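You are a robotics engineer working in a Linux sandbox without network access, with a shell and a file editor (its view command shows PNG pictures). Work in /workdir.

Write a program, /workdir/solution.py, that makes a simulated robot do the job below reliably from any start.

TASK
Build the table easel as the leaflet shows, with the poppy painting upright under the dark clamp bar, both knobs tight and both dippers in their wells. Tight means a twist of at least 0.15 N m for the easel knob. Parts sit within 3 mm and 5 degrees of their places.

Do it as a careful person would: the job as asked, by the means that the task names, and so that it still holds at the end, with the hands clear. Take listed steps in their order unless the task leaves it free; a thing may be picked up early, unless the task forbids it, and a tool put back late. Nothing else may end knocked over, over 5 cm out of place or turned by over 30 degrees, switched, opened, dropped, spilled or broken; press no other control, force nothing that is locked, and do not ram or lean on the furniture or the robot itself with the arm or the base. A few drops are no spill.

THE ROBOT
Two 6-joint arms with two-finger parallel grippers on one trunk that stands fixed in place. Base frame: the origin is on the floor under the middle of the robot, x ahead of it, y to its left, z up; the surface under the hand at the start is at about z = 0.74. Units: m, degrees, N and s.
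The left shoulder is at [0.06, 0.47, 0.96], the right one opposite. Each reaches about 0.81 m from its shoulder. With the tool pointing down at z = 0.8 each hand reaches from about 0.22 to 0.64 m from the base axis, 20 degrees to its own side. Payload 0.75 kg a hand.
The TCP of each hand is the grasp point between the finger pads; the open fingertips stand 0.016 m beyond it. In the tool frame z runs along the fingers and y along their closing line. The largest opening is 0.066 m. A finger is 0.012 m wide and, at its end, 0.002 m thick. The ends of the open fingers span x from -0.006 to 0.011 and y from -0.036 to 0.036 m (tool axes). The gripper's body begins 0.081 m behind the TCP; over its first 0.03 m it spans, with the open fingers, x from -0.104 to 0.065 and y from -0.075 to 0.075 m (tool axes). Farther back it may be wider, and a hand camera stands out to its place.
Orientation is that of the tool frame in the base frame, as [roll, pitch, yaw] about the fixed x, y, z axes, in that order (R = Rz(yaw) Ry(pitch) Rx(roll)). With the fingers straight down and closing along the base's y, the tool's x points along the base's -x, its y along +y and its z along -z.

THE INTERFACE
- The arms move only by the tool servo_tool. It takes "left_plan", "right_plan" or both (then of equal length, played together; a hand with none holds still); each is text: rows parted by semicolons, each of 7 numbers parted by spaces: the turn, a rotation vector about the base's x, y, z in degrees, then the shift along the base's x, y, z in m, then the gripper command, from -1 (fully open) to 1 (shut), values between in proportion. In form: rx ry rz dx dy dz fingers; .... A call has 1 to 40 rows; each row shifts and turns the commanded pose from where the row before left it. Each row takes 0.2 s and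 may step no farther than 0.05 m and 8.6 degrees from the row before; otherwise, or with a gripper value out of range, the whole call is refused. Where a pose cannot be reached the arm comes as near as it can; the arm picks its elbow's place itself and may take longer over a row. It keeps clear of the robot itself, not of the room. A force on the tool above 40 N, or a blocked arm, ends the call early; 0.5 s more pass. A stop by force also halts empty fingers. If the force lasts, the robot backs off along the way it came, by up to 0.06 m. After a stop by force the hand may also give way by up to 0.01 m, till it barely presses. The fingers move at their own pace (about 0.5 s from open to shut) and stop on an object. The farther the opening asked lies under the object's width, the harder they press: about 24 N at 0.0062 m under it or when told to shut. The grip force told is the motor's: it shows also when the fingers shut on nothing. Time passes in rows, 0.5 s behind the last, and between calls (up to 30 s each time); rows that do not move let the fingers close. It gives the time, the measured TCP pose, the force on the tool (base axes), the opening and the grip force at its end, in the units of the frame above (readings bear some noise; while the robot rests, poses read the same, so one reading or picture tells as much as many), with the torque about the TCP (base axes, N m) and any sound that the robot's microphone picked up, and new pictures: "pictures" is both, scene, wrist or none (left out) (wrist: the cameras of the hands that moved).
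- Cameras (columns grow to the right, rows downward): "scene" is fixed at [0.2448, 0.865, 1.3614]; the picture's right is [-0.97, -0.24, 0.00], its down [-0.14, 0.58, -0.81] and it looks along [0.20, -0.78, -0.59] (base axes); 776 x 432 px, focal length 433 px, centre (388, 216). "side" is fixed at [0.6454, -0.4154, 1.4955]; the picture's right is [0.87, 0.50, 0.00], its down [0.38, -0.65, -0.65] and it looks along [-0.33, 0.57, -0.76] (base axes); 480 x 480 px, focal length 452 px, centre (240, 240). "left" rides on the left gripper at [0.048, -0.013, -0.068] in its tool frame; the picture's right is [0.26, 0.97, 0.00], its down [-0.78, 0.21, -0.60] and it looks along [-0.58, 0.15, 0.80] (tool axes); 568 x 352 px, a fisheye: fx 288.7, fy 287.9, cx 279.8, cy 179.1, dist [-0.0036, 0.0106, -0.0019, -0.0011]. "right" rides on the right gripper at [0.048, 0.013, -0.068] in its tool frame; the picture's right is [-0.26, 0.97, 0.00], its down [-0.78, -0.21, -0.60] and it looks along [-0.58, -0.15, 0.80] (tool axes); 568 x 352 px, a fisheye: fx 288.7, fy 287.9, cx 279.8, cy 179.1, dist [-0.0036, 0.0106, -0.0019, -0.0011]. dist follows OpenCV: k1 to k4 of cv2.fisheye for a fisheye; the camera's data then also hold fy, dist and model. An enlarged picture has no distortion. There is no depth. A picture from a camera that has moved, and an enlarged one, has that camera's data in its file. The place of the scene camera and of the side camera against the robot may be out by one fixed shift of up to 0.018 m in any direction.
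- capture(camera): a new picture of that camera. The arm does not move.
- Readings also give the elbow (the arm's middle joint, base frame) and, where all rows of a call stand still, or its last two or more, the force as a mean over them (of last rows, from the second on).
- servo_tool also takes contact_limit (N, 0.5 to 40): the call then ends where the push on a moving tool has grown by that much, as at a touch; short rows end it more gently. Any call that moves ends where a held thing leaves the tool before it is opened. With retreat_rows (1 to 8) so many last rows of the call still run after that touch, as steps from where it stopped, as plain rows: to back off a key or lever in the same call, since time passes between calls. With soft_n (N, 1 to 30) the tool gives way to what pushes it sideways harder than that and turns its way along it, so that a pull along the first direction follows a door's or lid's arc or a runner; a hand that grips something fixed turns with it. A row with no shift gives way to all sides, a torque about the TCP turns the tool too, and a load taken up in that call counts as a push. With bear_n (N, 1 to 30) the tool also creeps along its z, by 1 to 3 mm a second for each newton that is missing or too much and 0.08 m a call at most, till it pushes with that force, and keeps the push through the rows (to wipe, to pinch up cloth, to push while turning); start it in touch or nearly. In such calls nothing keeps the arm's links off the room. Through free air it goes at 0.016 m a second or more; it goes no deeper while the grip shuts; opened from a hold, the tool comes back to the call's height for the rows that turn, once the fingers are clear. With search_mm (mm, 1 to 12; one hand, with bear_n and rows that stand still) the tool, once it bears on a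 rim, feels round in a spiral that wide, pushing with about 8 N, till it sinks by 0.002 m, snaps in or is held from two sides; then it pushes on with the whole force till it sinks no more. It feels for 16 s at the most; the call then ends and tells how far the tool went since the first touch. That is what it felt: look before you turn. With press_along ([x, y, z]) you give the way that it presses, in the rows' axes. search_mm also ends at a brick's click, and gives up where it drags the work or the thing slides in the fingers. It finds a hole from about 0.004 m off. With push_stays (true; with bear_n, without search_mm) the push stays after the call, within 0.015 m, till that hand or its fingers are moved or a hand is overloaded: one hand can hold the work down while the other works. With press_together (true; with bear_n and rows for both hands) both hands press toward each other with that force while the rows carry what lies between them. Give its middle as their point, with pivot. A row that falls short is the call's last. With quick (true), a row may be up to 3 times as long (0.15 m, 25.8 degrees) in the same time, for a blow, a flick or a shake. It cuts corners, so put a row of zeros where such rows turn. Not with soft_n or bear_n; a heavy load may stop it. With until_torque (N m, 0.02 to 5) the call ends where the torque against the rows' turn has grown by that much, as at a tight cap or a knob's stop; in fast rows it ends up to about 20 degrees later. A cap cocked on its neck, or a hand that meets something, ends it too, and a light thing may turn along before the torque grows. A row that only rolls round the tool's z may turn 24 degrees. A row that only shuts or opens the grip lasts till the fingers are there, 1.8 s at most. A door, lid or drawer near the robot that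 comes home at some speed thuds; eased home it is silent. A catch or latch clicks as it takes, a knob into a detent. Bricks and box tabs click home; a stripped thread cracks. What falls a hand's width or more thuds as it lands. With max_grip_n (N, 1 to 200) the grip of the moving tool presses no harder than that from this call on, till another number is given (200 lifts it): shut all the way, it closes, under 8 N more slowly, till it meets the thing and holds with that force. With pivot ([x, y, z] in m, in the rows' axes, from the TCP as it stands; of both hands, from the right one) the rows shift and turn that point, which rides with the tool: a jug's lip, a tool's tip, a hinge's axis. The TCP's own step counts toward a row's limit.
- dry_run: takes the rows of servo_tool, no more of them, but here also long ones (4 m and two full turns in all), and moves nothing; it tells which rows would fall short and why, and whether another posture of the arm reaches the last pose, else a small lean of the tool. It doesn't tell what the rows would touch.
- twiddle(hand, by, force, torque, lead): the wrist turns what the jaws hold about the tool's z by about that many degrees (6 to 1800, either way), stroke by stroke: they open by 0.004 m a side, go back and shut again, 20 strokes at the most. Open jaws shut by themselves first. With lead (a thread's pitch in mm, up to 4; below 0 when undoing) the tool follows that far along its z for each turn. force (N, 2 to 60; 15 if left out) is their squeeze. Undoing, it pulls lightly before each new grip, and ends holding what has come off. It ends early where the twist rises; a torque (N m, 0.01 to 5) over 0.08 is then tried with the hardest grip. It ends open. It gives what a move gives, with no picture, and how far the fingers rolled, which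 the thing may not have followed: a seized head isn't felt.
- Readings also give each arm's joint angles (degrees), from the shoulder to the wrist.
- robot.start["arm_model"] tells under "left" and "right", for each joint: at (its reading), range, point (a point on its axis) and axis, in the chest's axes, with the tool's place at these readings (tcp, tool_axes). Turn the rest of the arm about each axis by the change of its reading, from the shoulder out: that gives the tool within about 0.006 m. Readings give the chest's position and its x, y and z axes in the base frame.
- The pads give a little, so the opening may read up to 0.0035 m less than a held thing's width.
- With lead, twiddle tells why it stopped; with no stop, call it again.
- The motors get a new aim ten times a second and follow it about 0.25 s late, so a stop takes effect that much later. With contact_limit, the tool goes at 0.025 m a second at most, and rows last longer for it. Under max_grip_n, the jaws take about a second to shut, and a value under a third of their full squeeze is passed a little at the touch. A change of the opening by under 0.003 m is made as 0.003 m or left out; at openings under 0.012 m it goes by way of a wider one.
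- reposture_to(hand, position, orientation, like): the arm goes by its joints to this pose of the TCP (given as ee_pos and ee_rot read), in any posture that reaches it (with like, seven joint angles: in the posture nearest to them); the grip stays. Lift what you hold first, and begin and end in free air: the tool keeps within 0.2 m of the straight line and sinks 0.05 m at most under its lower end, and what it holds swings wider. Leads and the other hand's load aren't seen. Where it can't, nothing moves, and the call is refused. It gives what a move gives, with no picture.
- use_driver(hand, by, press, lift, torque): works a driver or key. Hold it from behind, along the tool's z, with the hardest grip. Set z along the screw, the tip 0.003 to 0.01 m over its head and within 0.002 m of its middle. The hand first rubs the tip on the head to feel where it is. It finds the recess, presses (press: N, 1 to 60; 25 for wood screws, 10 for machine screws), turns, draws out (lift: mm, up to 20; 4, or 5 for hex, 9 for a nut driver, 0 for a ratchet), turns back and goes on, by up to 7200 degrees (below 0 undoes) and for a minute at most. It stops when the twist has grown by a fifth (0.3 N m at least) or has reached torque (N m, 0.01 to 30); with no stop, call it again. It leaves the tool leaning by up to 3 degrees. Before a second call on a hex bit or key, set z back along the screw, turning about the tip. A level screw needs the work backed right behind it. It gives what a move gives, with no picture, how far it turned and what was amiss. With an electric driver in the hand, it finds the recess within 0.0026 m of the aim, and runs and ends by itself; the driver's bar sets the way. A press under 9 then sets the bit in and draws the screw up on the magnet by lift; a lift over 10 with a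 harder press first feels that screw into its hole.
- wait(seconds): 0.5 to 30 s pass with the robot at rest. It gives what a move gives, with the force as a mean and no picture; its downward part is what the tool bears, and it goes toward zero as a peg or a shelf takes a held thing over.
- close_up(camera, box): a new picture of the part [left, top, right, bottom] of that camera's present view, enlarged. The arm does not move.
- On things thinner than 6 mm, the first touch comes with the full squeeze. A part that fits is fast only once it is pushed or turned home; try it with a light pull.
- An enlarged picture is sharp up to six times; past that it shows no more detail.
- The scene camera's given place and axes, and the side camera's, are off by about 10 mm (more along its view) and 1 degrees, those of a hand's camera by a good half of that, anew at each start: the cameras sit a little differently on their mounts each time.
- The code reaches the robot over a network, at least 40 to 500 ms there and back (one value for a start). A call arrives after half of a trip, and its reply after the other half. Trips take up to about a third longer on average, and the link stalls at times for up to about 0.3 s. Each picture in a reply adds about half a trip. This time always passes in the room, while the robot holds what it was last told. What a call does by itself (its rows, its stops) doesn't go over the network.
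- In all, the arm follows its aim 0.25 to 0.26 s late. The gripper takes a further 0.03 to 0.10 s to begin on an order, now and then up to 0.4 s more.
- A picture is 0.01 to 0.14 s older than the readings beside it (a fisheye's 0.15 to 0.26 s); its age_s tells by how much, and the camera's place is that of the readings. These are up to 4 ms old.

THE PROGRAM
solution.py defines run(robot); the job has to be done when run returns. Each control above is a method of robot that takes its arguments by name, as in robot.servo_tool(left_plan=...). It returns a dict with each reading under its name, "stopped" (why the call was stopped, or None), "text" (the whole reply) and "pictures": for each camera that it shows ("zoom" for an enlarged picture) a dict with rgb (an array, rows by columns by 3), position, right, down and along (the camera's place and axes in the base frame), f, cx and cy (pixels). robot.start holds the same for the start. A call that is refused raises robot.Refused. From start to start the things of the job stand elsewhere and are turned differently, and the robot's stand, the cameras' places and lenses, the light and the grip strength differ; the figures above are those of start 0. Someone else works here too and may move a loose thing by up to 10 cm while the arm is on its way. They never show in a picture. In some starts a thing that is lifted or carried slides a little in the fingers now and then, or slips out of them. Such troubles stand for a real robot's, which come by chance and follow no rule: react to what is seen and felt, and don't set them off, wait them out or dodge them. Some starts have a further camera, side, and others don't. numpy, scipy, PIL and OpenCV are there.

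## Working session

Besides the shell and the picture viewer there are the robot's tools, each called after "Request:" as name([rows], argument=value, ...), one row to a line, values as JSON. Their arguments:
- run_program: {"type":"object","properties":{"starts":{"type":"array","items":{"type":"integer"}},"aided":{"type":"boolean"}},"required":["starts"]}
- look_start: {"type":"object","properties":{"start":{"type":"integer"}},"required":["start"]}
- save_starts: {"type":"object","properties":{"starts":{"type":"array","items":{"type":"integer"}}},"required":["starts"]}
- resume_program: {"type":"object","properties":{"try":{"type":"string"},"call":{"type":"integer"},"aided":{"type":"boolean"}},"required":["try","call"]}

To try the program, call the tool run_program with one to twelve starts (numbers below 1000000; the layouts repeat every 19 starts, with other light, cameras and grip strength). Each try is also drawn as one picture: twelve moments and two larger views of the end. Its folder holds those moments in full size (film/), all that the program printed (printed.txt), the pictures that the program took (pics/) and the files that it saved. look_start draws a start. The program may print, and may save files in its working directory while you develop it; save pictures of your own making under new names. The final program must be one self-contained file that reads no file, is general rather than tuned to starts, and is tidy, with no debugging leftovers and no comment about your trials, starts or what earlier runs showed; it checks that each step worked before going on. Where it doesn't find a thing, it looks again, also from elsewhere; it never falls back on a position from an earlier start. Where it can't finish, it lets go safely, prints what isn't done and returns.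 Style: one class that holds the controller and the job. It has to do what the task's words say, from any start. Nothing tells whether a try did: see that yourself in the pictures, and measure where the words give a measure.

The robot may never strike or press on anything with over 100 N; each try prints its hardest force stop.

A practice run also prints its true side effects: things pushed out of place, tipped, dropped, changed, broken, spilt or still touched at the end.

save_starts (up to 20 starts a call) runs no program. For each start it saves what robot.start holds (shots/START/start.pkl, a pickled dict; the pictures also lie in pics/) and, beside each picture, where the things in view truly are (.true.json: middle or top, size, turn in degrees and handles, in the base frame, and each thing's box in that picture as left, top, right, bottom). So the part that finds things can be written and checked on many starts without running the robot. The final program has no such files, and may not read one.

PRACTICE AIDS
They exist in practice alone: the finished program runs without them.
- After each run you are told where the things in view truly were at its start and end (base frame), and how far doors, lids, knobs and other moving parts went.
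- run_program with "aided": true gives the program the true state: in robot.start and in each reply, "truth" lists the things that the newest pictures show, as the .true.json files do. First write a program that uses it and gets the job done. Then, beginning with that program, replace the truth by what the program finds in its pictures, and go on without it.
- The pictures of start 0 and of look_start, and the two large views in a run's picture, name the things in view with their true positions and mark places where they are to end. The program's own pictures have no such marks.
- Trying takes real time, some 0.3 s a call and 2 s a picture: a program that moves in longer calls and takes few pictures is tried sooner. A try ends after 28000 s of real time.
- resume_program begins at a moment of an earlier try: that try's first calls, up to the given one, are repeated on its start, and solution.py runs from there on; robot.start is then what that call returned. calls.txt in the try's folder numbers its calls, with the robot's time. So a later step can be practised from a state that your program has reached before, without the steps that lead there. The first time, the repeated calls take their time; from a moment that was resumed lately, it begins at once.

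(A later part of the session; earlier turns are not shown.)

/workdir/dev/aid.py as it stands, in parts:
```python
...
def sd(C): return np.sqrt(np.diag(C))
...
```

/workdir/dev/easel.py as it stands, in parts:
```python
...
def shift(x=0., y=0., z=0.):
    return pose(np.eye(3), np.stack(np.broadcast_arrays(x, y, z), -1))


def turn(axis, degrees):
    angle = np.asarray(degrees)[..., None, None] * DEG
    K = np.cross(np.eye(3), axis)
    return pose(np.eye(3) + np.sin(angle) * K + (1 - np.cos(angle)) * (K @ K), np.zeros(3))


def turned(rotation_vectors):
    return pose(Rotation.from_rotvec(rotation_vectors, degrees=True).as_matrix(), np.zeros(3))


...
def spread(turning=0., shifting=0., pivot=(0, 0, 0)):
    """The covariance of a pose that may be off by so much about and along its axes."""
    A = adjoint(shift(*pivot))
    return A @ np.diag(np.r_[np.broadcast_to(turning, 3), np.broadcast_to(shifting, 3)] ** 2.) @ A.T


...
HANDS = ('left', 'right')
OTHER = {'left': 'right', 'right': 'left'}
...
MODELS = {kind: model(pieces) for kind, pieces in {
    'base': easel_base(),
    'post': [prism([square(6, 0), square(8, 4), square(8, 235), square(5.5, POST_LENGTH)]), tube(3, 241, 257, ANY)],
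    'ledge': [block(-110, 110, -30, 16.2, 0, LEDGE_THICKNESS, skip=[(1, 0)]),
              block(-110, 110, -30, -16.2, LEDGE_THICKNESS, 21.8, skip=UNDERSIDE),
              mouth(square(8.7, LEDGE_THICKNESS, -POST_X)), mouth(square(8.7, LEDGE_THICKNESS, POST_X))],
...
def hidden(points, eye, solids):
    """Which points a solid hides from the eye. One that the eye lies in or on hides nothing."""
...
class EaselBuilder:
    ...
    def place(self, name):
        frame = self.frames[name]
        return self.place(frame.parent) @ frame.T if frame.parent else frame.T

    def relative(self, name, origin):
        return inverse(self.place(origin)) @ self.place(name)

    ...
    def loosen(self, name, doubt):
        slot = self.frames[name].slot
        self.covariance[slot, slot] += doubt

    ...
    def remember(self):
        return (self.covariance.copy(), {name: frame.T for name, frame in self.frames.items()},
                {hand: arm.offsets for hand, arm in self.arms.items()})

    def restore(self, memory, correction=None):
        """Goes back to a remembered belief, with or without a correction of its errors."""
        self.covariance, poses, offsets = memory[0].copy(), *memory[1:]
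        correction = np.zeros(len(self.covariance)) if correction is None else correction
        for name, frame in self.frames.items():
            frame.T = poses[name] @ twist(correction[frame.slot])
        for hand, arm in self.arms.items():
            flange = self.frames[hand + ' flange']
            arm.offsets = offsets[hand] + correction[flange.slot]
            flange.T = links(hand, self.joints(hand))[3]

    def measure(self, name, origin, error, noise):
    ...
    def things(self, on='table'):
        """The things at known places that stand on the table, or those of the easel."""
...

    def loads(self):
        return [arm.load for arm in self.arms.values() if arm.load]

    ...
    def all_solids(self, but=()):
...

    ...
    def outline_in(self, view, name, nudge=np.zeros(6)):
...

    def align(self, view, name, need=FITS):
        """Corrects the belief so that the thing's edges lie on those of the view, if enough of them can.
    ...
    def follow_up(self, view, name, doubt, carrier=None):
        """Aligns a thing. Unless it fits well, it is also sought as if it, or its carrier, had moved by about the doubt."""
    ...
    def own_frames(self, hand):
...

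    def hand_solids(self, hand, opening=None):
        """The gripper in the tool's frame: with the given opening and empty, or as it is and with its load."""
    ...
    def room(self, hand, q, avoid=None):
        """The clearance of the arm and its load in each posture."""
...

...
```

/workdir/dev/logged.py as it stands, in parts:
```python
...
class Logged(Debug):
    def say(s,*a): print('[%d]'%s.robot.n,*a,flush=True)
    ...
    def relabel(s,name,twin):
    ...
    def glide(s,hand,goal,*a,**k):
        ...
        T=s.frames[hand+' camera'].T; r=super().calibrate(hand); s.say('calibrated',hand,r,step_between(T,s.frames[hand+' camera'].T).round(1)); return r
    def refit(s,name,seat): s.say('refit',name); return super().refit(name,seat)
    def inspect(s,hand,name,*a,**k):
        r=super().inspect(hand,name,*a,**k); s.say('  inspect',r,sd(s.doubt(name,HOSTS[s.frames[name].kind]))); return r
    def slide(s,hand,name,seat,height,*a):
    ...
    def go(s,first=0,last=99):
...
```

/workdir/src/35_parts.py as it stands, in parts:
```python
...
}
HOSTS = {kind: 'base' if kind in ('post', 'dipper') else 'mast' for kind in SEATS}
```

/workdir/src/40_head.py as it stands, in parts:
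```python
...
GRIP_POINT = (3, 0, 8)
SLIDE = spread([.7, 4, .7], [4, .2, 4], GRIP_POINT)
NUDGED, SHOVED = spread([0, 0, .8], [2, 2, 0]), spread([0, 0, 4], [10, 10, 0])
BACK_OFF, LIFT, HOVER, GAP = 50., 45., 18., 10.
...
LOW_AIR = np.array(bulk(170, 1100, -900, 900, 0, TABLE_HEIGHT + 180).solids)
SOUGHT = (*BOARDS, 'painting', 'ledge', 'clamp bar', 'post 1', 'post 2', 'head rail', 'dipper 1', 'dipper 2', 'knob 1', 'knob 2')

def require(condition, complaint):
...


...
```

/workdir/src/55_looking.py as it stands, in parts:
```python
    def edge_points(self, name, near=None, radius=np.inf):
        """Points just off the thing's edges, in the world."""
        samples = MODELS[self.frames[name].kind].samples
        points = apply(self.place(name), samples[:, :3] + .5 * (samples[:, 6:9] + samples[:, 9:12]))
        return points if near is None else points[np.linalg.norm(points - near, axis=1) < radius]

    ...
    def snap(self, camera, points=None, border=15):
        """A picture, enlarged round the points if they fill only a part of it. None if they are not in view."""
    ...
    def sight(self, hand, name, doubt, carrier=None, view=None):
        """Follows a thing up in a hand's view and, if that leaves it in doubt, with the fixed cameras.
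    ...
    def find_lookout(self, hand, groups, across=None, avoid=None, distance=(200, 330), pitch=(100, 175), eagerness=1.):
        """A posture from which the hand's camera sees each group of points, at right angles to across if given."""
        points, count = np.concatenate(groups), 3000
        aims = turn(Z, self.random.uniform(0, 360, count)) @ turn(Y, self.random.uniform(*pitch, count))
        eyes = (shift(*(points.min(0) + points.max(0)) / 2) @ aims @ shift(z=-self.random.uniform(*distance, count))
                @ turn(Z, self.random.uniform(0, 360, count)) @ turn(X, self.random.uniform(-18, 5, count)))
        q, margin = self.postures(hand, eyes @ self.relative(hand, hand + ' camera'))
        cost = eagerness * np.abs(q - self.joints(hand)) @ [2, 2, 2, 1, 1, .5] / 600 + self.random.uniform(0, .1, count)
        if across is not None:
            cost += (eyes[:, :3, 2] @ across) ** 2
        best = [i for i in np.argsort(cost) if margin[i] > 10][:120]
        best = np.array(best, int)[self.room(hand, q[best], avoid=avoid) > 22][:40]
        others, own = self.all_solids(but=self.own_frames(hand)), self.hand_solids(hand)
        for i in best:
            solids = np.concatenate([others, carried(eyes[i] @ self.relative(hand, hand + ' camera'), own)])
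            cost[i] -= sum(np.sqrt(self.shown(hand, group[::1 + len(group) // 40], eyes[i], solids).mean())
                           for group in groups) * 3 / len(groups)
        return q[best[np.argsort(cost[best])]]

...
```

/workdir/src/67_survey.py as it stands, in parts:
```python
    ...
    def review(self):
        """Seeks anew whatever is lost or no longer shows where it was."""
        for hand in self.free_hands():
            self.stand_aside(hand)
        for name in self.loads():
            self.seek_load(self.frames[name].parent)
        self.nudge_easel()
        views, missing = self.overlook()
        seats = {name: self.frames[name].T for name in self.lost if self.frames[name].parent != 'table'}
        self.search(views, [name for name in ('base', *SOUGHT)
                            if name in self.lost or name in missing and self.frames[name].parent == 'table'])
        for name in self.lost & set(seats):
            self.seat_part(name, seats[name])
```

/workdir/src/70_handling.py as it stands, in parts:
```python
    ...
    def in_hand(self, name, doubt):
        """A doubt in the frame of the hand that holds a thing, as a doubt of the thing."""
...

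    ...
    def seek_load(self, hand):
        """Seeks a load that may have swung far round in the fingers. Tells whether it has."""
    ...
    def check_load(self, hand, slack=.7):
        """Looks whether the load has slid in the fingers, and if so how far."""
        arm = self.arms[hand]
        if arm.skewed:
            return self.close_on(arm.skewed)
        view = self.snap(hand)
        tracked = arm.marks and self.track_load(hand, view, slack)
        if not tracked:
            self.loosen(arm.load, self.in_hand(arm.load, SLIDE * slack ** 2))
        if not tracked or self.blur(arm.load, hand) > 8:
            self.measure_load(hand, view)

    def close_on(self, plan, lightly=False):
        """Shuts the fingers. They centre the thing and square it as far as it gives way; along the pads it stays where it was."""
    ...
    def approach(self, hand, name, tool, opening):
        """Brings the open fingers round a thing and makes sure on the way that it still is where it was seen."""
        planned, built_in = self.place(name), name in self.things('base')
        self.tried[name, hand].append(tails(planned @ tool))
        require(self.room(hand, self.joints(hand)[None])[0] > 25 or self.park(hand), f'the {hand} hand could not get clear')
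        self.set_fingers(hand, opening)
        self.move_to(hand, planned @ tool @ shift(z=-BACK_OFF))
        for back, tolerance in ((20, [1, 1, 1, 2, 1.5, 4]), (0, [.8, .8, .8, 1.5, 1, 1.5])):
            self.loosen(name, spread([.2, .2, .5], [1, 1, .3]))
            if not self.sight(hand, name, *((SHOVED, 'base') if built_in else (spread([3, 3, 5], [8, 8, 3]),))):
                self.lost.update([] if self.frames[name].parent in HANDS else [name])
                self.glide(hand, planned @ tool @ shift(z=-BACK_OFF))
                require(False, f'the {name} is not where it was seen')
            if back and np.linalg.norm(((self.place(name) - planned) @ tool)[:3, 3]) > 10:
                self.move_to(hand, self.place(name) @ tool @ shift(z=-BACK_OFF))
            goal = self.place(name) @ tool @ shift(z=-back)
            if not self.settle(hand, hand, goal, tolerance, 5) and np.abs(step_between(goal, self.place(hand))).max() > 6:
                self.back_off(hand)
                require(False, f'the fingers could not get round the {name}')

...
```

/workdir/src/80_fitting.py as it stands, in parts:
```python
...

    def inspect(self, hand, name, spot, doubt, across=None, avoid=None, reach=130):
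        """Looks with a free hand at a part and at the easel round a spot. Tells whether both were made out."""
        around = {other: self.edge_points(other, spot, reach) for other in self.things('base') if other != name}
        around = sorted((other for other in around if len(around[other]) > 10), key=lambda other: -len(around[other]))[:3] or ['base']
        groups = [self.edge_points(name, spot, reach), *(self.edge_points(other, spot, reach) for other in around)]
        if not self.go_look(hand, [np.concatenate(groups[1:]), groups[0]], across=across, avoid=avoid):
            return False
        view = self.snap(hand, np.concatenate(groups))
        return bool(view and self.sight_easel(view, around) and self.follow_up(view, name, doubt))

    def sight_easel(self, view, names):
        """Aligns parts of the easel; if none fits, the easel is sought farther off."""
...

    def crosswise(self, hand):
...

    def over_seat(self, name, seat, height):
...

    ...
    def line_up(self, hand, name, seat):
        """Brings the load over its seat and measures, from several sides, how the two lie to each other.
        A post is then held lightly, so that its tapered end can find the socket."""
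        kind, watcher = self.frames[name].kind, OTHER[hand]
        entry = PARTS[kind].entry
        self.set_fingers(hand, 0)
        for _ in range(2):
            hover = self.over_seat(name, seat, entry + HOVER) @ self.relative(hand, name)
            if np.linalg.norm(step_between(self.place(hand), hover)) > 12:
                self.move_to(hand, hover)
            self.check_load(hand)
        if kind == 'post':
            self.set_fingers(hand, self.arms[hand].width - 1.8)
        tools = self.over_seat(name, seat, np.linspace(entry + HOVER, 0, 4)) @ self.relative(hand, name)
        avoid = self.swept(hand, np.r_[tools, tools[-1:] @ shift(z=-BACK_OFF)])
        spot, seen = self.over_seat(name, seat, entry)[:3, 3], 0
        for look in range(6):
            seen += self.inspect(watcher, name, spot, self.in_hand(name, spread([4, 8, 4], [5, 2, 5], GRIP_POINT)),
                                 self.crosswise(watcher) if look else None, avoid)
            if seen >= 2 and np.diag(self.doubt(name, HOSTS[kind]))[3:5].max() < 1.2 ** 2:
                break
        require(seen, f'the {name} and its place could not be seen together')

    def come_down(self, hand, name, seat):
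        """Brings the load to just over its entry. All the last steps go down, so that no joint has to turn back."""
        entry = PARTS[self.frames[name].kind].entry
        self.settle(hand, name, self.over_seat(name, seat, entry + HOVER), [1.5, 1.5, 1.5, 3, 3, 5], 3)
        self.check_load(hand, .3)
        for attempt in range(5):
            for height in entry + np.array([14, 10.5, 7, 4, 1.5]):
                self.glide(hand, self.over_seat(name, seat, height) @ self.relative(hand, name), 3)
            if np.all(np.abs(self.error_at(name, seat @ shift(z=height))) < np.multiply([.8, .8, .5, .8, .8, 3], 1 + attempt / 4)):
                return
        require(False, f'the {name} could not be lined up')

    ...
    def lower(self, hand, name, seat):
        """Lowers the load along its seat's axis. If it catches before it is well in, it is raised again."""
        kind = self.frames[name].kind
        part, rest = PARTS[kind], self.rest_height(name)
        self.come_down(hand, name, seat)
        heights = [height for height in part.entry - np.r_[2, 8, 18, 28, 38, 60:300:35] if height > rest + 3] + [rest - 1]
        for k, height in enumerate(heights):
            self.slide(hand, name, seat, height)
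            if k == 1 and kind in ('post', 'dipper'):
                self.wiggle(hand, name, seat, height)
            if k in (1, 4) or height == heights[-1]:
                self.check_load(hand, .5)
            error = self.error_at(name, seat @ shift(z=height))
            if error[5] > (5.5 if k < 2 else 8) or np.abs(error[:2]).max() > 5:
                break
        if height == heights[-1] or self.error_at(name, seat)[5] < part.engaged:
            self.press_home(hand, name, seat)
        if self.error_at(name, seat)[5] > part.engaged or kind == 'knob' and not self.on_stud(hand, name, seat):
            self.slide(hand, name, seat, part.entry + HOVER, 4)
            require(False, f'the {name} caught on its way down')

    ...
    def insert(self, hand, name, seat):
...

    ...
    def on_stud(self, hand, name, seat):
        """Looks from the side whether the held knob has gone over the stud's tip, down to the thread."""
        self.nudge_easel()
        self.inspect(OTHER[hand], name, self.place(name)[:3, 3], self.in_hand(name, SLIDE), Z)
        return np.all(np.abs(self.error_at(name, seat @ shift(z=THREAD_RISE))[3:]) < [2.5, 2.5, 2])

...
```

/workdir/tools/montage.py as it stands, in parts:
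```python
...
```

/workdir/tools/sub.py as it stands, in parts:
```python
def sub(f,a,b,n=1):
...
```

```bash
cd /workdir; python3 tools/montage.py view/a.png 3 0.8 runs/053_start100/v10{77,80,83,86,89}_*.jpg runs/053_start100/v1166*.jpg; python3 tools/montage.py view/b.png 3 0.8 runs/053_start103/v09{20,23,26,29,31,47,50,74}_*.jpg  runs/053_start103/v0957*.jpg; awk '/STEP 15/,/ALL DONE/' runs/053_start103/log.txt | cut -c1-150 | tail -n +26 | head -60
```

```text
[974]   load meas [ -0.1  34.8   0.1 -11.3   0.4   6.5] blur 0.9 40.7
[976]   load kept [ -0.1  34.8   0.1 -11.3   0.4   6.5] blur 1.0 40.7
[979]   inspect False [0.56 0.56 1.62 0.69 0.7  0.55]
[983]   inspect False [0.56 0.56 1.62 0.68 0.7  0.55]
[986]   inspect False [0.56 0.56 1.62 0.68 0.69 0.55]
[989]   inspect False [0.56 0.56 1.62 0.68 0.69 0.55]
[992]   inspect False [0.56 0.56 1.62 0.68 0.69 0.55]
[995]   inspect False [0.56 0.56 1.62 0.68 0.69 0.55]
Setback: the dipper 2 and its place could not be seen together
[1000]    seek load False 0.39 near 0.35 [0. 0. 0. 0. 0. 0.]
[1012] search []
[1012] searched; lost set()
[1016]   load kept [ -0.1  34.8   0.1 -11.3   0.4   6.5] blur 1.1 40.7
[1018]   load kept [ -0.1  34.8   0.1 -11.3   0.4   6.5] blur 1.1 40.7
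[1021]   inspect False [0.69 0.7  1.74 0.75 0.76 0.57]
[1021]   inspect False [0.69 0.7  1.74 0.75 0.76 0.57]
[1025]   inspect False [0.69 0.7  1.74 0.75 0.76 0.57]
[1028]   inspect False [0.69 0.7  1.74 0.75 0.76 0.57]
[1031]   inspect False [0.69 0.7  1.74 0.75 0.76 0.57]
[1034]   inspect False [0.69 0.7  1.74 0.74 0.76 0.57]
Setback: the dipper 2 and its place could not be seen together
[1038]    seek load False 0.37 near 0.36 [ 0.  0.  0.  0.  0. -0.]
[1050] search []
[1050] searched; lost set()
[1055]   load kept [ -0.1  34.8   0.1 -11.3   0.4   6.5] blur 1.2 40.5
[1057]   load kept [ -0.1  34.8   0.1 -11.3   0.4   6.5] blur 1.3 40.5
[1060]   inspect False [0.84 0.82 1.86 0.75 0.9  0.6 ]
[1063]   inspect False [0.84 0.82 1.86 0.75 0.9  0.6 ]
[1066]   inspect True [0.5  0.54 1.85 0.39 0.33 0.53]
[1069]   inspect False [0.5  0.54 1.85 0.39 0.33 0.53]
[1072]   inspect False [0.5  0.54 1.85 0.39 0.33 0.53]
[1075]   inspect False [0.5  0.54 1.85 0.39 0.33 0.53]
[1077]   load kept [ -1.2  34.5   0.7 -11.6   0.    7. ] blur 1.1 40.5
[1092]       came 17 [-0.1 -0.2 -0.1  0.3 -0.4 -0.2]
[1093]       slid 10 [ 0.  -0.2  0.4 -0.5  1.5  0.6] [-3.7, -2.8, 2.5]
[1094]       slid 4 [ 0.  -0.2  0.   1.2  0.5  1.9] [-6.6, -4.3, 4.3]
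[1096]   load kept [ -1.2  34.5   0.7 -11.6   0.    7. ] blur 1.1 40.5
[1097]       slid -1 [ 0.2 -0.3 -0.1  0.4  2.   3.3] [-1.2, 2.5, 4.6]
[1099]   load kept [ -1.2  34.5   0.7 -11.6   0.    7. ] blur 1.2 40.5
[1100]       slid -3 [ 0.1 -0.4  0.3  1.1  2.   5. ] [-7.7, -6.6, 8.2]
[1101]       slid -6 [ 0.1 -0.5  0.5  1.5  2.2  7.9] [-6.3, -8.4, 12.2]
[1101]   lowered [ 0.1 -0.5  0.5  1.5  2.2  1.9] [-6.3, -8.4, 12.2]
[1108]   inspect True [1.33 1.92 2.06 1.49 0.78 2.6 ]
[1111]   inspect False [1.33 1.92 2.06 1.48 0.77 2.6 ]
[1114]   inspect True [2.75 3.14 2.87 2.12 1.84 2.88]
[1117]   inspect True [1.02 1.49 3.5  1.37 0.74 1.74]
[1120]   inspect True [0.98 1.31 3.5  0.89 0.62 0.66]
[1120]   seated False [  9.  -10.1  -0.2   0.6  -0.4   4.9]
[1120] refit dipper 2
[1133]   closed [-0.1  0.3  0.5  1.2 -0.  -0.6] [-1.7 -0.6  0.   1.7 -0.1 -1.7] 40.7 marks 31
[1134]       slid -0 [-0.1 -0.3 -0.1  0.1  1.   0.5] [-6.0, -8.9, 3.6]
Setback: the dipper 2 did not sit right
[1154] search []
[1154] searched; lost set()
[1157]   inspect True [0.37 0.32 0.5  0.27 0.31 0.35]
[1157]   seated True [ 0.   0.2 -0.   0.2 -0.4  0.1]
== s15 call 1157 t=2176 cpu=202
ALL DONE
```

View /workdir/view/a.png

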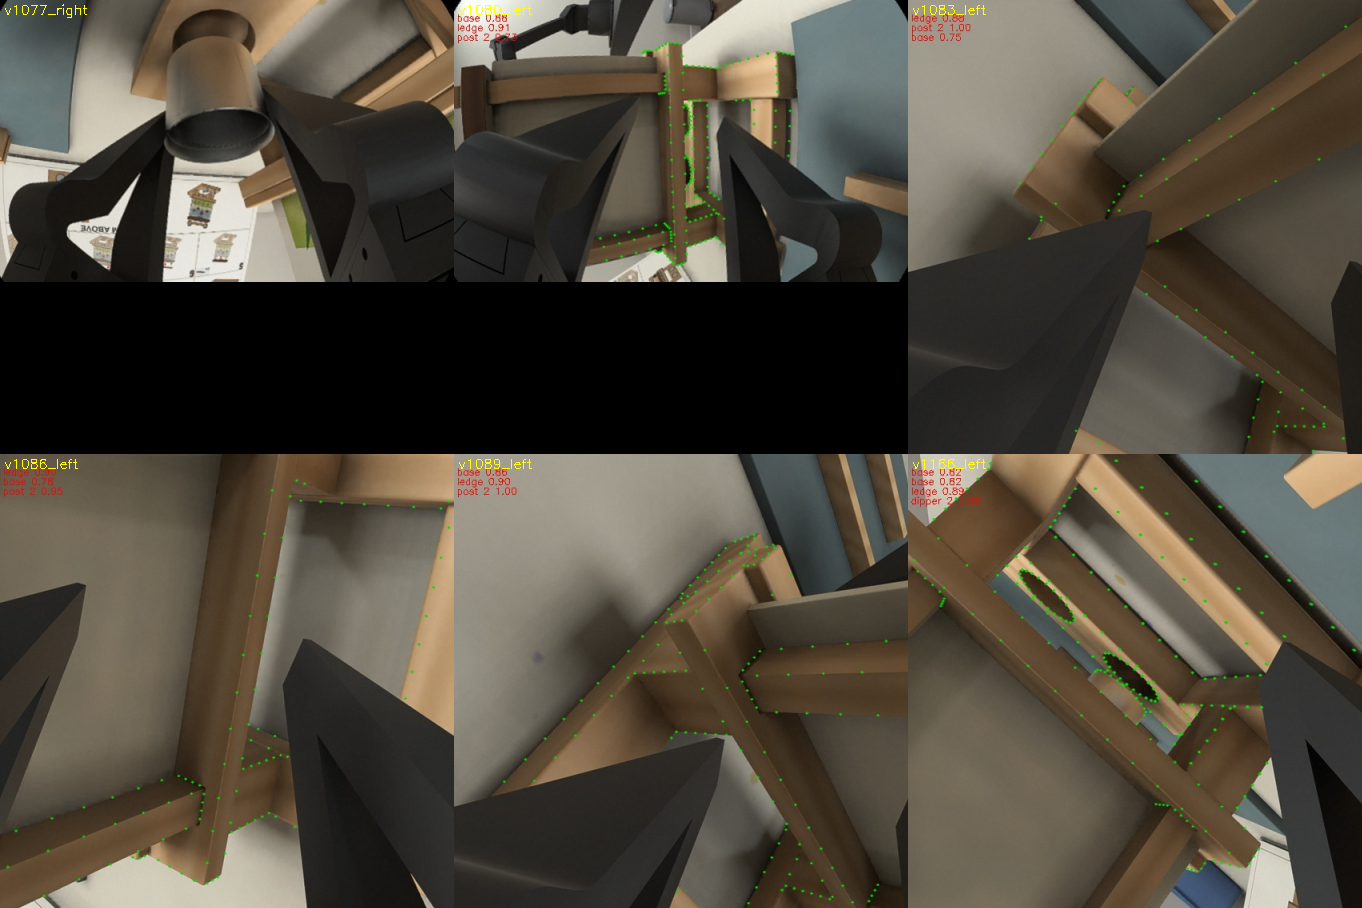

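View /workdir/view/b.png

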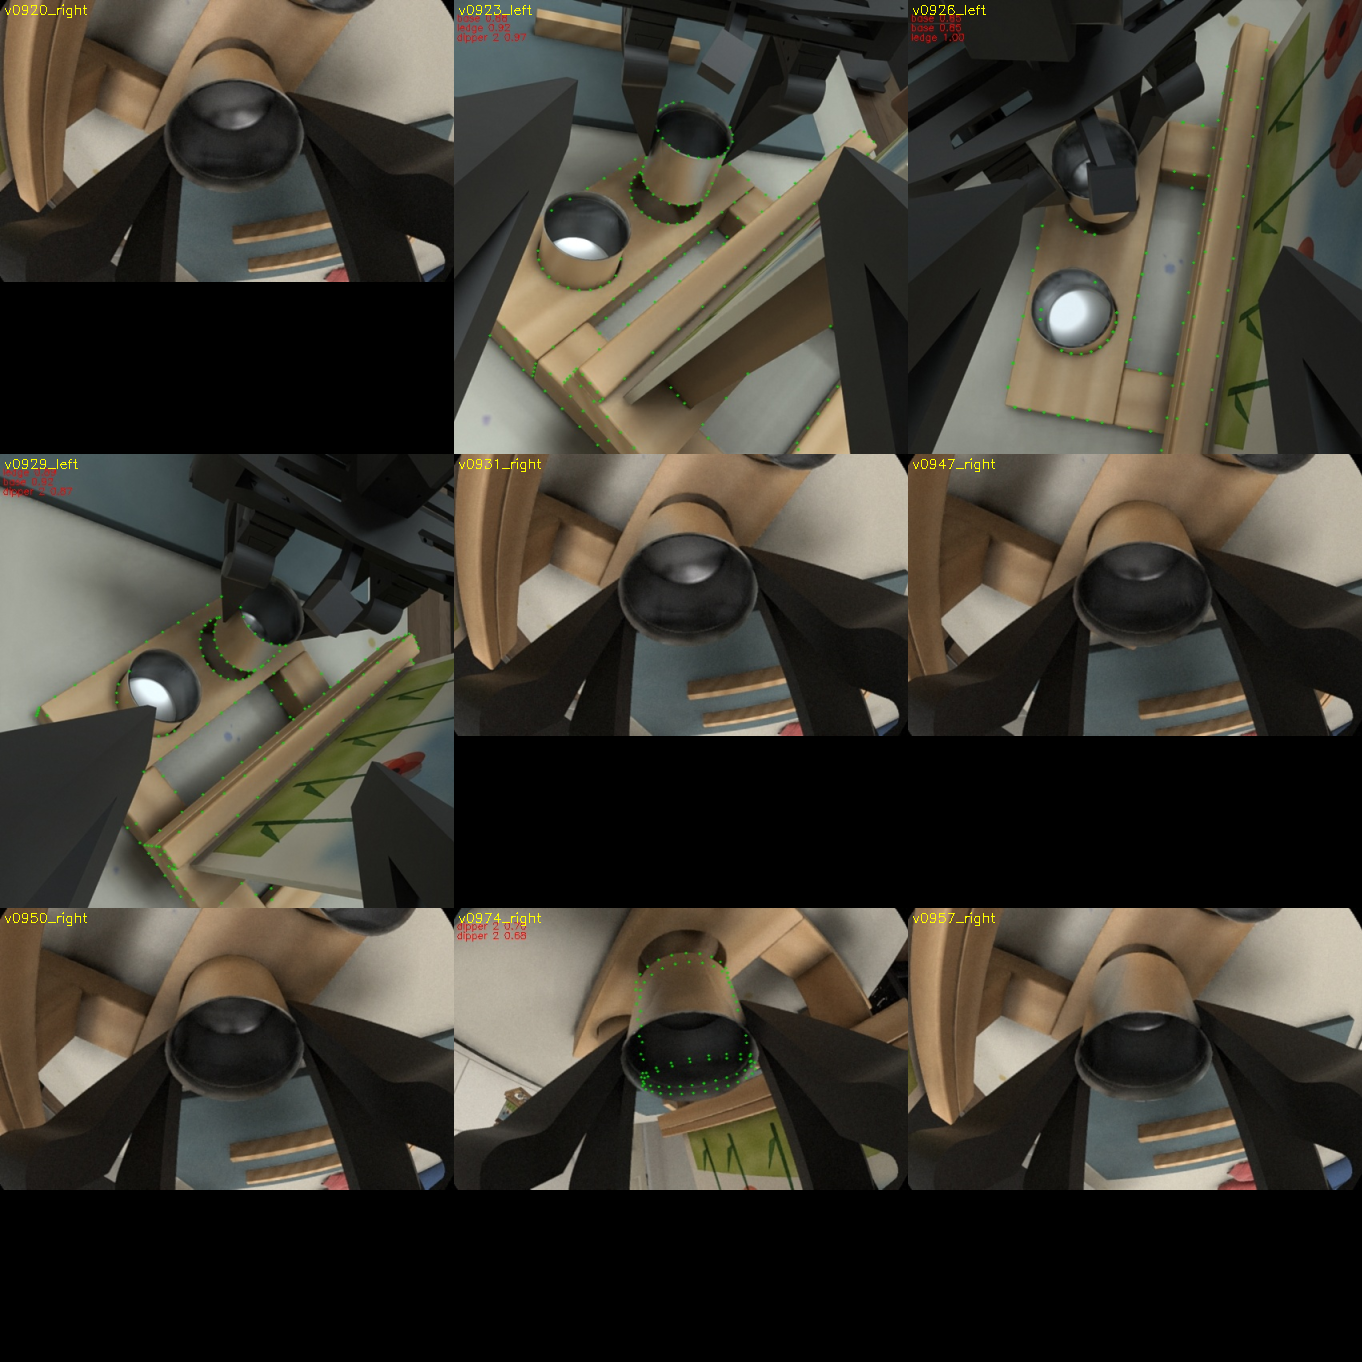

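```bash
cd /workdir; python3 - <<'E'
import sys; sys.path.insert(0,'tools')
from sub import sub
sub('55_looking.py','''        best = [i for i in np.argsort(cost) if margin[i] > 10][:120]
        best = np.array(best, int)[self.room(hand, q[best], avoid=avoid) > 22][:40]
        others, own = self.all_solids(but=self.own_frames(hand)), self.hand_solids(hand)
''','''        others, own = self.all_solids(but=self.own_frames(hand)), self.hand_solids(hand)
        best = np.flatnonzero(margin > 10)
        veiled = np.mean([hidden(eyes[best, :3, 3], point, others) for group in groups for point in self.random.choice(group, 6)], 0)
        best = best[np.argsort(cost[best] + 2 * veiled)[:120]]
        best = best[self.room(hand, q[best], avoid=avoid) > 22][:40]
''')
sub('55_looking.py','''    def edge_points(self''','''    def check_facing(self, view, name):
        """From afar the clamp bar looks the same end for end. If a close view fits better the other way round, it is turned."""
        if name == 'clamp bar' and self.frames[name].parent != 'mast':
            before, fitting = self.remember(), []
            for twin in (np.eye(4), END_FOR_END):
                self.relabel(name, twin)
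                self.loosen(name, spread(1, 1))
                fitting.append((self.align(view, name, 0) or 0) * len(self.outline_in(view, name).uv))
                self.restore(before)
            self.facing = fitting
            if fitting[1] > 1.05 * fitting[0] + 5:
                self.relabel(name, END_FOR_END)
                require(False, 'the clamp bar is the other way round')

    def edge_points(self''')
sub('40_head.py',"SOUGHT = (","END_FOR_END = shift(*MODELS['clamp bar'].middle) @ turn(Z, 180) @ shift(*-MODELS['clamp bar'].middle)\nSOUGHT = (")
sub('70_handling.py','''            if not self.sight(hand, name, *((SHOVED, 'base') if built_in else (spread([3, 3, 5], [8, 8, 3]),))):
                self.lost.update([] if self.frames[name].parent in HANDS else [name])
                self.glide(hand, planned @ tool @ shift(z=-BACK_OFF))
                require(False, f'the {name} is not where it was seen')
''','''            view = self.snap(hand)
            if not self.sight(hand, name, *((SHOVED, 'base') if built_in else (spread([3, 3, 5], [8, 8, 3]), None)), view):
                self.lost.update([] if self.frames[name].parent in HANDS else [name])
                self.glide(hand, planned @ tool @ shift(z=-BACK_OFF))
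                require(False, f'the {name} is not where it was seen')
            if back:
                self.check_facing(view, name)
''')
sub('67_survey.py','''        for name in self.loads():
            self.seek_load(self.frames[name].parent)
''','''        for hand, arm in self.arms.items():
            if arm.load:
                arm.marks = None
                self.seek_load(hand)
''')
sub('80_fitting.py','''        around = {other: self.edge_points(other, spot, reach) for other in self.things('base') if other != name}
        around = sorted((other for other in around if len(around[other]) > 10), key=lambda other: -len(around[other]))[:3] or ['base']
        groups =''','''        around = self.parts_near(spot, reach, name)
        groups =''')
sub('80_fitting.py','''    def inspect(self''','''    def parts_near(self, spot, reach, but):
        """The three parts of the easel that have most edges round a spot."""
        counts = {name: len(self.edge_points(name, spot, reach)) for name in self.things('base') if name != but}
        return sorted((name for name in counts if counts[name] > 10), key=lambda name: -counts[name])[:3] or ['base']

    def inspect(self''')
sub('80_fitting.py','''        return bool(view and self.sight_easel(view, around) and self.follow_up(view, name, doubt))
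''','''        if not view or not self.sight_easel(view, around) or not self.follow_up(view, name, doubt):
            return False
        self.check_facing(view, name)
        return True

    def peer(self, hand):
        """A knob or a dipper is best made out by the hand that holds it, which also sees the easel past it. Tells whether it did."""
        name = self.arms[hand].load
        return bool(self.frames[name].kind in SMALL and self.arms[hand].marks
                    and self.sight_easel(self.snap(hand), self.parts_near(self.place(name)[:3, 3], 130, name)))
''')
sub('80_fitting.py','''        spot, seen = self.over_seat(name, seat, entry)[:3, 3], 0
        for look in range(6):
            seen += self.inspect(watcher, name, spot, self.in_hand(name, spread([4, 8, 4], [5, 2, 5], GRIP_POINT)),
                                 self.crosswise(watcher) if look else None, avoid)
''','''        spot, seen = self.over_seat(name, seat, entry)[:3, 3], int(self.peer(hand))
        doubt = self.in_hand(name, spread([4, 8, 4], [5, 2, 5], GRIP_POINT)) * (not seen)
        for look in range(6):
            seen += self.inspect(watcher, name, spot, doubt, self.crosswise(watcher if look else hand) if look or seen else None, avoid)
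''')
sub('80_fitting.py','''        self.check_load(hand, .3)
        for attempt''','''        self.check_load(hand, .3)
        self.peer(hand)
        for attempt''')
sub('80_fitting.py','''        self.inspect(OTHER[hand], name, self.place(name)[:3, 3], self.in_hand(name, SLIDE), Z)
''','''        self.check_load(hand, .5)
        doubt = self.in_hand(name, SLIDE) * (not self.peer(hand))
        self.inspect(OTHER[hand], name, self.place(name)[:3, 3], doubt, Z)
''')
sub('35_parts.py',"HOSTS = {","SMALL = ('knob', 'dipper')\nHOSTS = {")
E
python3 - <<'E'
import re
s=open('/workdir/dev/logged.py').read()
s=s.replace("    def refit(s,","""    def peer(s,hand):
        n=s.arms[hand].load; k=s.frames[n].kind; T=s.relative(n,HOSTS[k]); r=super().peer(hand)
        if k in SMALL: s.say('  peer',r,(s.relative(n,HOSTS[k])-T)[:3,3].round(1),sd(s.doubt(n,HOSTS[k])),s.cur and s.cur[2])
        return r
    def check_facing(s,view,name):
        s.facing=None
        try: super().check_facing(view,name)
        finally:
            if s.facing: s.say('  facing',np.round(s.facing))
    def refit(s,""")
s=s.replace("""        r=super().inspect(hand,name,*a,**k); s.say('  inspect',r,sd(s.doubt(name,HOSTS[s.frames[name].kind]))); return r""",
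"""        H=HOSTS[s.frames[name].kind]; T=s.relative(name,H); r=super().inspect(hand,name,*a,**k); s.say('  inspect',r,(s.relative(name,H)-T)[:3,3].round(1),sd(s.doubt(name,H))[3:],s.cur and s.cur[2]); return r""")
open('/workdir/dev/logged.py','w').write(s)
E
tools/build.sh
cat > solution.py <<'E'
import sys; sys.path.insert(0,'/workdir/dev')
from logged import *
class T(Logged):
    attempts=3
    def checkpoint(s,tag): pass
def run(robot):
    T(robot,'/workdir/runs/053_start88/ck_s12.pk').go(13,15)
E
```

```text
(no output)
```

Request:
resume_program(try="053_start88", call=751)

```text
start 88: the program ran to its end; ended at 1856 s after 290 calls; force stops 0; side effects: none; picture: runs/056_start88/film.png
truly, at the start (base frame, m): easel base middle [0.409, -0.049, 0.773], turned -93.0 degrees; easel post middle [0.409, 0.295, 0.773], turned -89.0 degrees; water dipper middle [0.29, -0.26, 0.769], turned -90.0 degrees; easel post middle [0.409, 0.245, 0.773], turned -89.0 degrees; water dipper middle [0.281, -0.389, 0.769], turned -167.0 degrees; easel ledge middle [0.363, -0.305, 0.776], turned -90.0 degrees; poppy painting middle [0.54, -0.305, 0.824], turned -90.0 degrees; easel clamp bar middle [0.459, -0.297, 0.771], turned -63.0 degrees; easel head rail middle [0.41, 0.185, 0.772], turned 1.0 degrees; easel knob middle [0.395, 0.103, 0.758], turned 30.0 degrees; easel knob middle [0.521, 0.118, 0.758], turned -89.0 degrees; easel parts board middle [0.409, 0.205, 0.752], turned -89.0 degrees; easel parts board middle [0.405, -0.305, 0.759], turned -90.0 degrees; easel leaflet middle [0.721, -0.104, 0.873], turned -82.0 degrees; red painting shirt middle [0.562, -0.587, 0.762], its own corners (two of the hem, then the upper outer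 ends) [[0.542, -0.629, 0.741], [0.576, -0.594, 0.762], [0.495, -0.671, 0.743], [0.636, -0.619, 0.741]], the middle of its top edge [0.484, -0.487, 0.744], 24% lying open
truly, at the end (base frame, m): easel base middle [0.361, -0.046, 0.773], turned 75.0 degrees; easel post middle [0.351, 0.034, 0.896], turned 165.0 degrees; water dipper middle [0.443, -0.031, 0.769], turned 168.0 degrees; easel post middle [0.314, -0.111, 0.896], turned 165.0 degrees; water dipper middle [0.425, -0.099, 0.769], turned 70.0 degrees; easel ledge middle [0.353, -0.044, 0.815], turned 75.0 degrees; poppy painting middle [0.344, -0.04, 0.893], turned 76.0 degrees; easel clamp bar middle [0.323, -0.037, 0.971], turned 75.0 degrees; easel head rail middle [0.311, -0.032, 1.011], turned -104.0 degrees; easel knob middle [0.328, 0.04, 1.027], turned 69.0 degrees; easel knob middle [0.291, -0.105, 1.027], turned -145.0 degrees
ALL DONE
```

```bash
cd /workdir; cut -c1-200 runs/056_start88/log.txt
```

```text
[751] STEP 13 fitting the knob
[751] pick knob 2 left skew 0 merit 2.25 [ 1.  2. 20.] [ 0.04  0.17 -0.98]
[764]   closed [ 0.   0.1  0.2 -0.   0.5 -1. ] [-0.5  0.1  0.1 -0.5  0.1 -1.2] 26.6 26.9 marks 41
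[767]   load kept [-0.5  0.1  0.1 -0.5  0.1 -1.2] blur 1.0 26.6
[772]   load kept [-0.5  0.1  0.1 -0.5  0.1 -1.2] blur 1.1 26.6
[774]   load kept [-0.5  0.1  0.1 -0.5  0.1 -1.2] blur 1.2 26.6
[776]   peer True [-0.6 -0.6 -0.7] [1.47 1.22 1.75 0.55 0.88 0.89] ['head rail 0.90', 'clamp bar 0.21']
[779]   inspect True [-0.3  1.2 -0.7] [0.48 0.59 0.48] ['clamp bar 0.83', 'clamp bar 0.87', 'head rail 0.95', 'post 2 0.50', 'knob 2 0.60', 'knob 2 0.55']
[781]   load kept [-0.3  1.1  0.1 -0.1 -0.1 -1.9] blur 0.9 26.6
[783]   peer True [-0.  -0.  -0.2] [0.91 0.98 1.76 0.46 0.59 0.5 ] ['head rail 0.96', 'clamp bar 0.21']
[793]       came 14 [-0.2 -0.   0.   0.5 -0.8  0.6]
[794]       slid 5 [-0.2  0.1 -0.   0.2 -1.1  2.1] [-0.4, -0.8, 2.6]
[796]   load kept [-0.3  1.2  0.1  0.  -0.1 -2.1] blur 0.9 26.6
[797]       slid 3 [-0.2  0.1 -0.1 -0.3 -1.2  2.4] [0.1, -0.3, 5.8]
[799]   load kept [-0.3  1.2  0.1  0.  -0.1 -2.1] blur 1.0 26.6
[801]   peer True [-0.2  0.6 -0.1] [1.16 1.1  1.84 0.59 0.72 0.76] ['head rail 0.91', 'clamp bar 0.42']
[804]   inspect True [0.  0.5 0.7] [0.45 0.55 0.47] ['clamp bar 0.95', 'head rail 0.87', 'post 2 0.43', 'knob 2 0.73', 'knob 2 0.77']
[804]   on stud True [-0.2  0.1 -0.1 -0.3 -1.2  5.4] [-0.2 -1.3  0.1 -0.6 -0.3  6.1]
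[804]   lowered [-0.2 -1.3  0.1 -0.6 -0.3  6.1] [-1.0, -1.4, 8.0]
[810]   strokes left 210 lean 0 -0.44 135
[824]    stroke 345 [-0.08] 0.06 [26.5, 37.4]
[831]    stroke 555 [0.0] 0.06 [27.0, 37.4]
[888]    stroke 2025.0 [0.01, 0.02, 0.01] 0.05 [26.5, 37.4]
[915]    stroke 2193.0 [-0.04, -0.01, 0.0, 0.01, -0.01, -0.0, 0.01, 0.02, -0.0, 0.02, -0.0, -0.01, 0.01, 0.03, -0.02, 0.04, 0.03, 0.06, 0.17, 0.31, 0.32] 0.05 [26.8, 37.4]
[922]   inspect True [-0.1 -0.1  1.6] [0.38 0.37 0.45] ['clamp bar 0.89', 'head rail 0.75', 'post 2 0.32', 'knob 2 0.86']
[922]   seated True [ 0.5 -0.  -0.  -0.1 -0.4  1.6]
[922] STEP 14 fitting the dipper
[922] pick dipper 2 right skew 0 merit 2.80 [-5. -3. 36.] [ 0.3   0.17 -0.94]
[935]   closed [-0.  -0.4  0.4 -1.5 -0.4 -1. ] [-0.  -1.1 -0.1 -0.7  0.1 -3.5] 41.0 26.9 marks 24
[938]   load kept [-0.  -1.1 -0.1 -0.7  0.1 -3.5] blur 2.1 41.0
[942]   load MOVED [-0.  -0.1 -0.  -1.   0.1 -2.8] blur 3.4 41.0
[944]   load kept [-0.  -0.1 -0.  -1.   0.1 -2.8] blur 3.6 41.0
[946]   peer True [ 0.7 -3.6 -0. ] [2.05 4.15 1.93 2.59 1.2  0.93] ['base 0.85', 'base 0.85', 'ledge 0.67']
[949]   inspect True [ 1.5  0.4 -0.3] [0.39 0.38 0.42] ['base 0.84', 'base 0.83', 'ledge 0.80', 'dipper 2 0.80', 'dipper 2 0.80']
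[952]   load kept [ 0.4  0.7  0.1 -1.1  0.1 -2.6] blur 1.2 41.0
[954]   peer True [ 0.2 -0.   0.4] [0.58 0.81 1.93 0.57 0.41 0.45] ['base 0.91', 'ledge 0.67']
[964]       came 15 [ 0.1  0.2 -0.  -0.8 -0.2  0.4]
[965]       slid 10 [-0.3 -0.   0.3 -0.1  0.1 -0.1] [0.4, 1.5, 2.7]
[966]       slid 4 [-0.3 -0.3  0.1  1.2 -0.5  0.4] [-4.7, -4.3, 1.9]
[968]   load MOVED [ 0.3  1.4  0.1 -1.6  0.1 -2.6] blur 2.9 40.3
[969]       slid -1 [-0.5 -0.3  0.5  1.  -0.6  1.2] [-8.2, -7.6, 2.4]
[971]   load kept [ 0.3  1.4  0.1 -1.6  0.1 -2.6] blur 3.0 40.3
[972]       slid -3 [-0.3 -0.4  0.3  1.4 -0.6  3.2] [-7.0, -7.2, 5.5]
[972]   lowered [-0.3 -0.4  0.3  1.4 -0.6  0.2] [-7.0, -7.2, 5.5]
[979]   inspect True [ 0.1 -0.1 -1.1] [0.38 0.34 0.45] ['base 0.86', 'ledge 0.94', 'dipper 2 0.87']
[979]   seated True [ 0.6 -0.2  0.   0.1 -0.1 -1.1]
[979] STEP 15 fitting the dipper
[979] pick dipper 1 right skew 0 merit 2.77 [ 2.  4. 36.] [-0.09 -0.15 -0.98]
[991]   closed [ 0.   0.1 -0.2  0.1  0.5  0.6] [ 0.2 -0.5  0.   0.3  0.4 -0.3] 41.0 26.5 marks 20
[994]   load kept [ 0.2 -0.5  0.   0.3  0.4 -0.3] blur 2.0 41.0
[998]   load MOVED [0.2 0.6 0.  0.5 0.5 0.1] blur 3.2 41.0
[1000]   load kept [0.2 0.6 0.  0.5 0.5 0.1] blur 3.2 40.9
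[1002]   peer True [-0.5  0.3 -0.1] [1.87 3.24 1.94 2.2  1.12 1.08] ['base 0.62', 'base 0.59', 'ledge 0.67']
[1005]   inspect True [ 2.4  0.4 -0.4] [0.72 0.3  0.6 ] ['base 0.88', 'ledge 1.00', 'dipper 1 0.69', 'dipper 1 0.69']
[1008]   load kept [0.5 3.5 0.1 0.1 0.5 0.3] blur 1.3 40.9
[1010]   peer True [ 0.1  0.  -0.2] [0.51 0.68 1.95 0.71 0.34 0.62] ['base 0.67', 'base 0.64', 'ledge 0.77']
[1025]       came 20 [ 0.2  0.1  0.1  0.2 -0.1 -0.2]
[1026]       slid 10 [ 0.1  0.2  0.1 -0.   0.1 -1.1] [-0.1, 0.5, 2.9]
[1027]       slid 4 [-0.1 -0.1 -0.2  0.9 -0.4  1.7] [-0.6, 0.1, 6.0]
[1029]   load MOVED [0.6 1.3 0.1 0.4 0.6 0.4] blur 1.6 40.9
[1030]       slid -1 [-0.5 -0.7  0.1  3.6  0.3  3.6] [5.3, 7.1, -1.4]
[1032]   load lostmeas [ 0.3 -9.4  0.1  2.9  0.1 -3. ] blur 3.2 40.9
[1033]       slid 0 [-0.1 -0.   0.   1.  -1.1  0.3] [3.9, 2.1, 1.9]
[1033]   lowered [-0.1 -0.   0.   1.  -1.1  0.4] [3.9, 2.1, 1.9]
[1040]   inspect True [-0.1 -0.3 -3.5] [0.39 0.37 0.7 ] ['ledge 0.92', 'base 0.89', 'post 1 0.70', 'dipper 1 0.87']
[1040]   seated True [ 0.3 -0.4  0.  -0.1 -0.3 -3.3]
ALL DONE
```

```bash
cd /workdir; python3 tools/montage.py view/a.png 3 0.8 runs/056_start88/v0{776,779,801,804,922,1002}_*.jpg runs/056_start88/v10{02,32}_*.jpg 2>&1 | tail -1; ls runs/056_start88/v0{776,779,801,804,922}_*.jpg; python3 tools/montage.py view/a.png 3 0.8 runs/056_start88/v0{776,779,801,804,922}_*.jpg runs/056_start88/v1002_*.jpg
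```

```text
runs/056_start88/v0776_left.jpg
runs/056_start88/v0779_right.jpg
runs/056_start88/v0801_left.jpg
runs/056_start88/v0804_right.jpg
runs/056_start88/v0922_left.jpg
```

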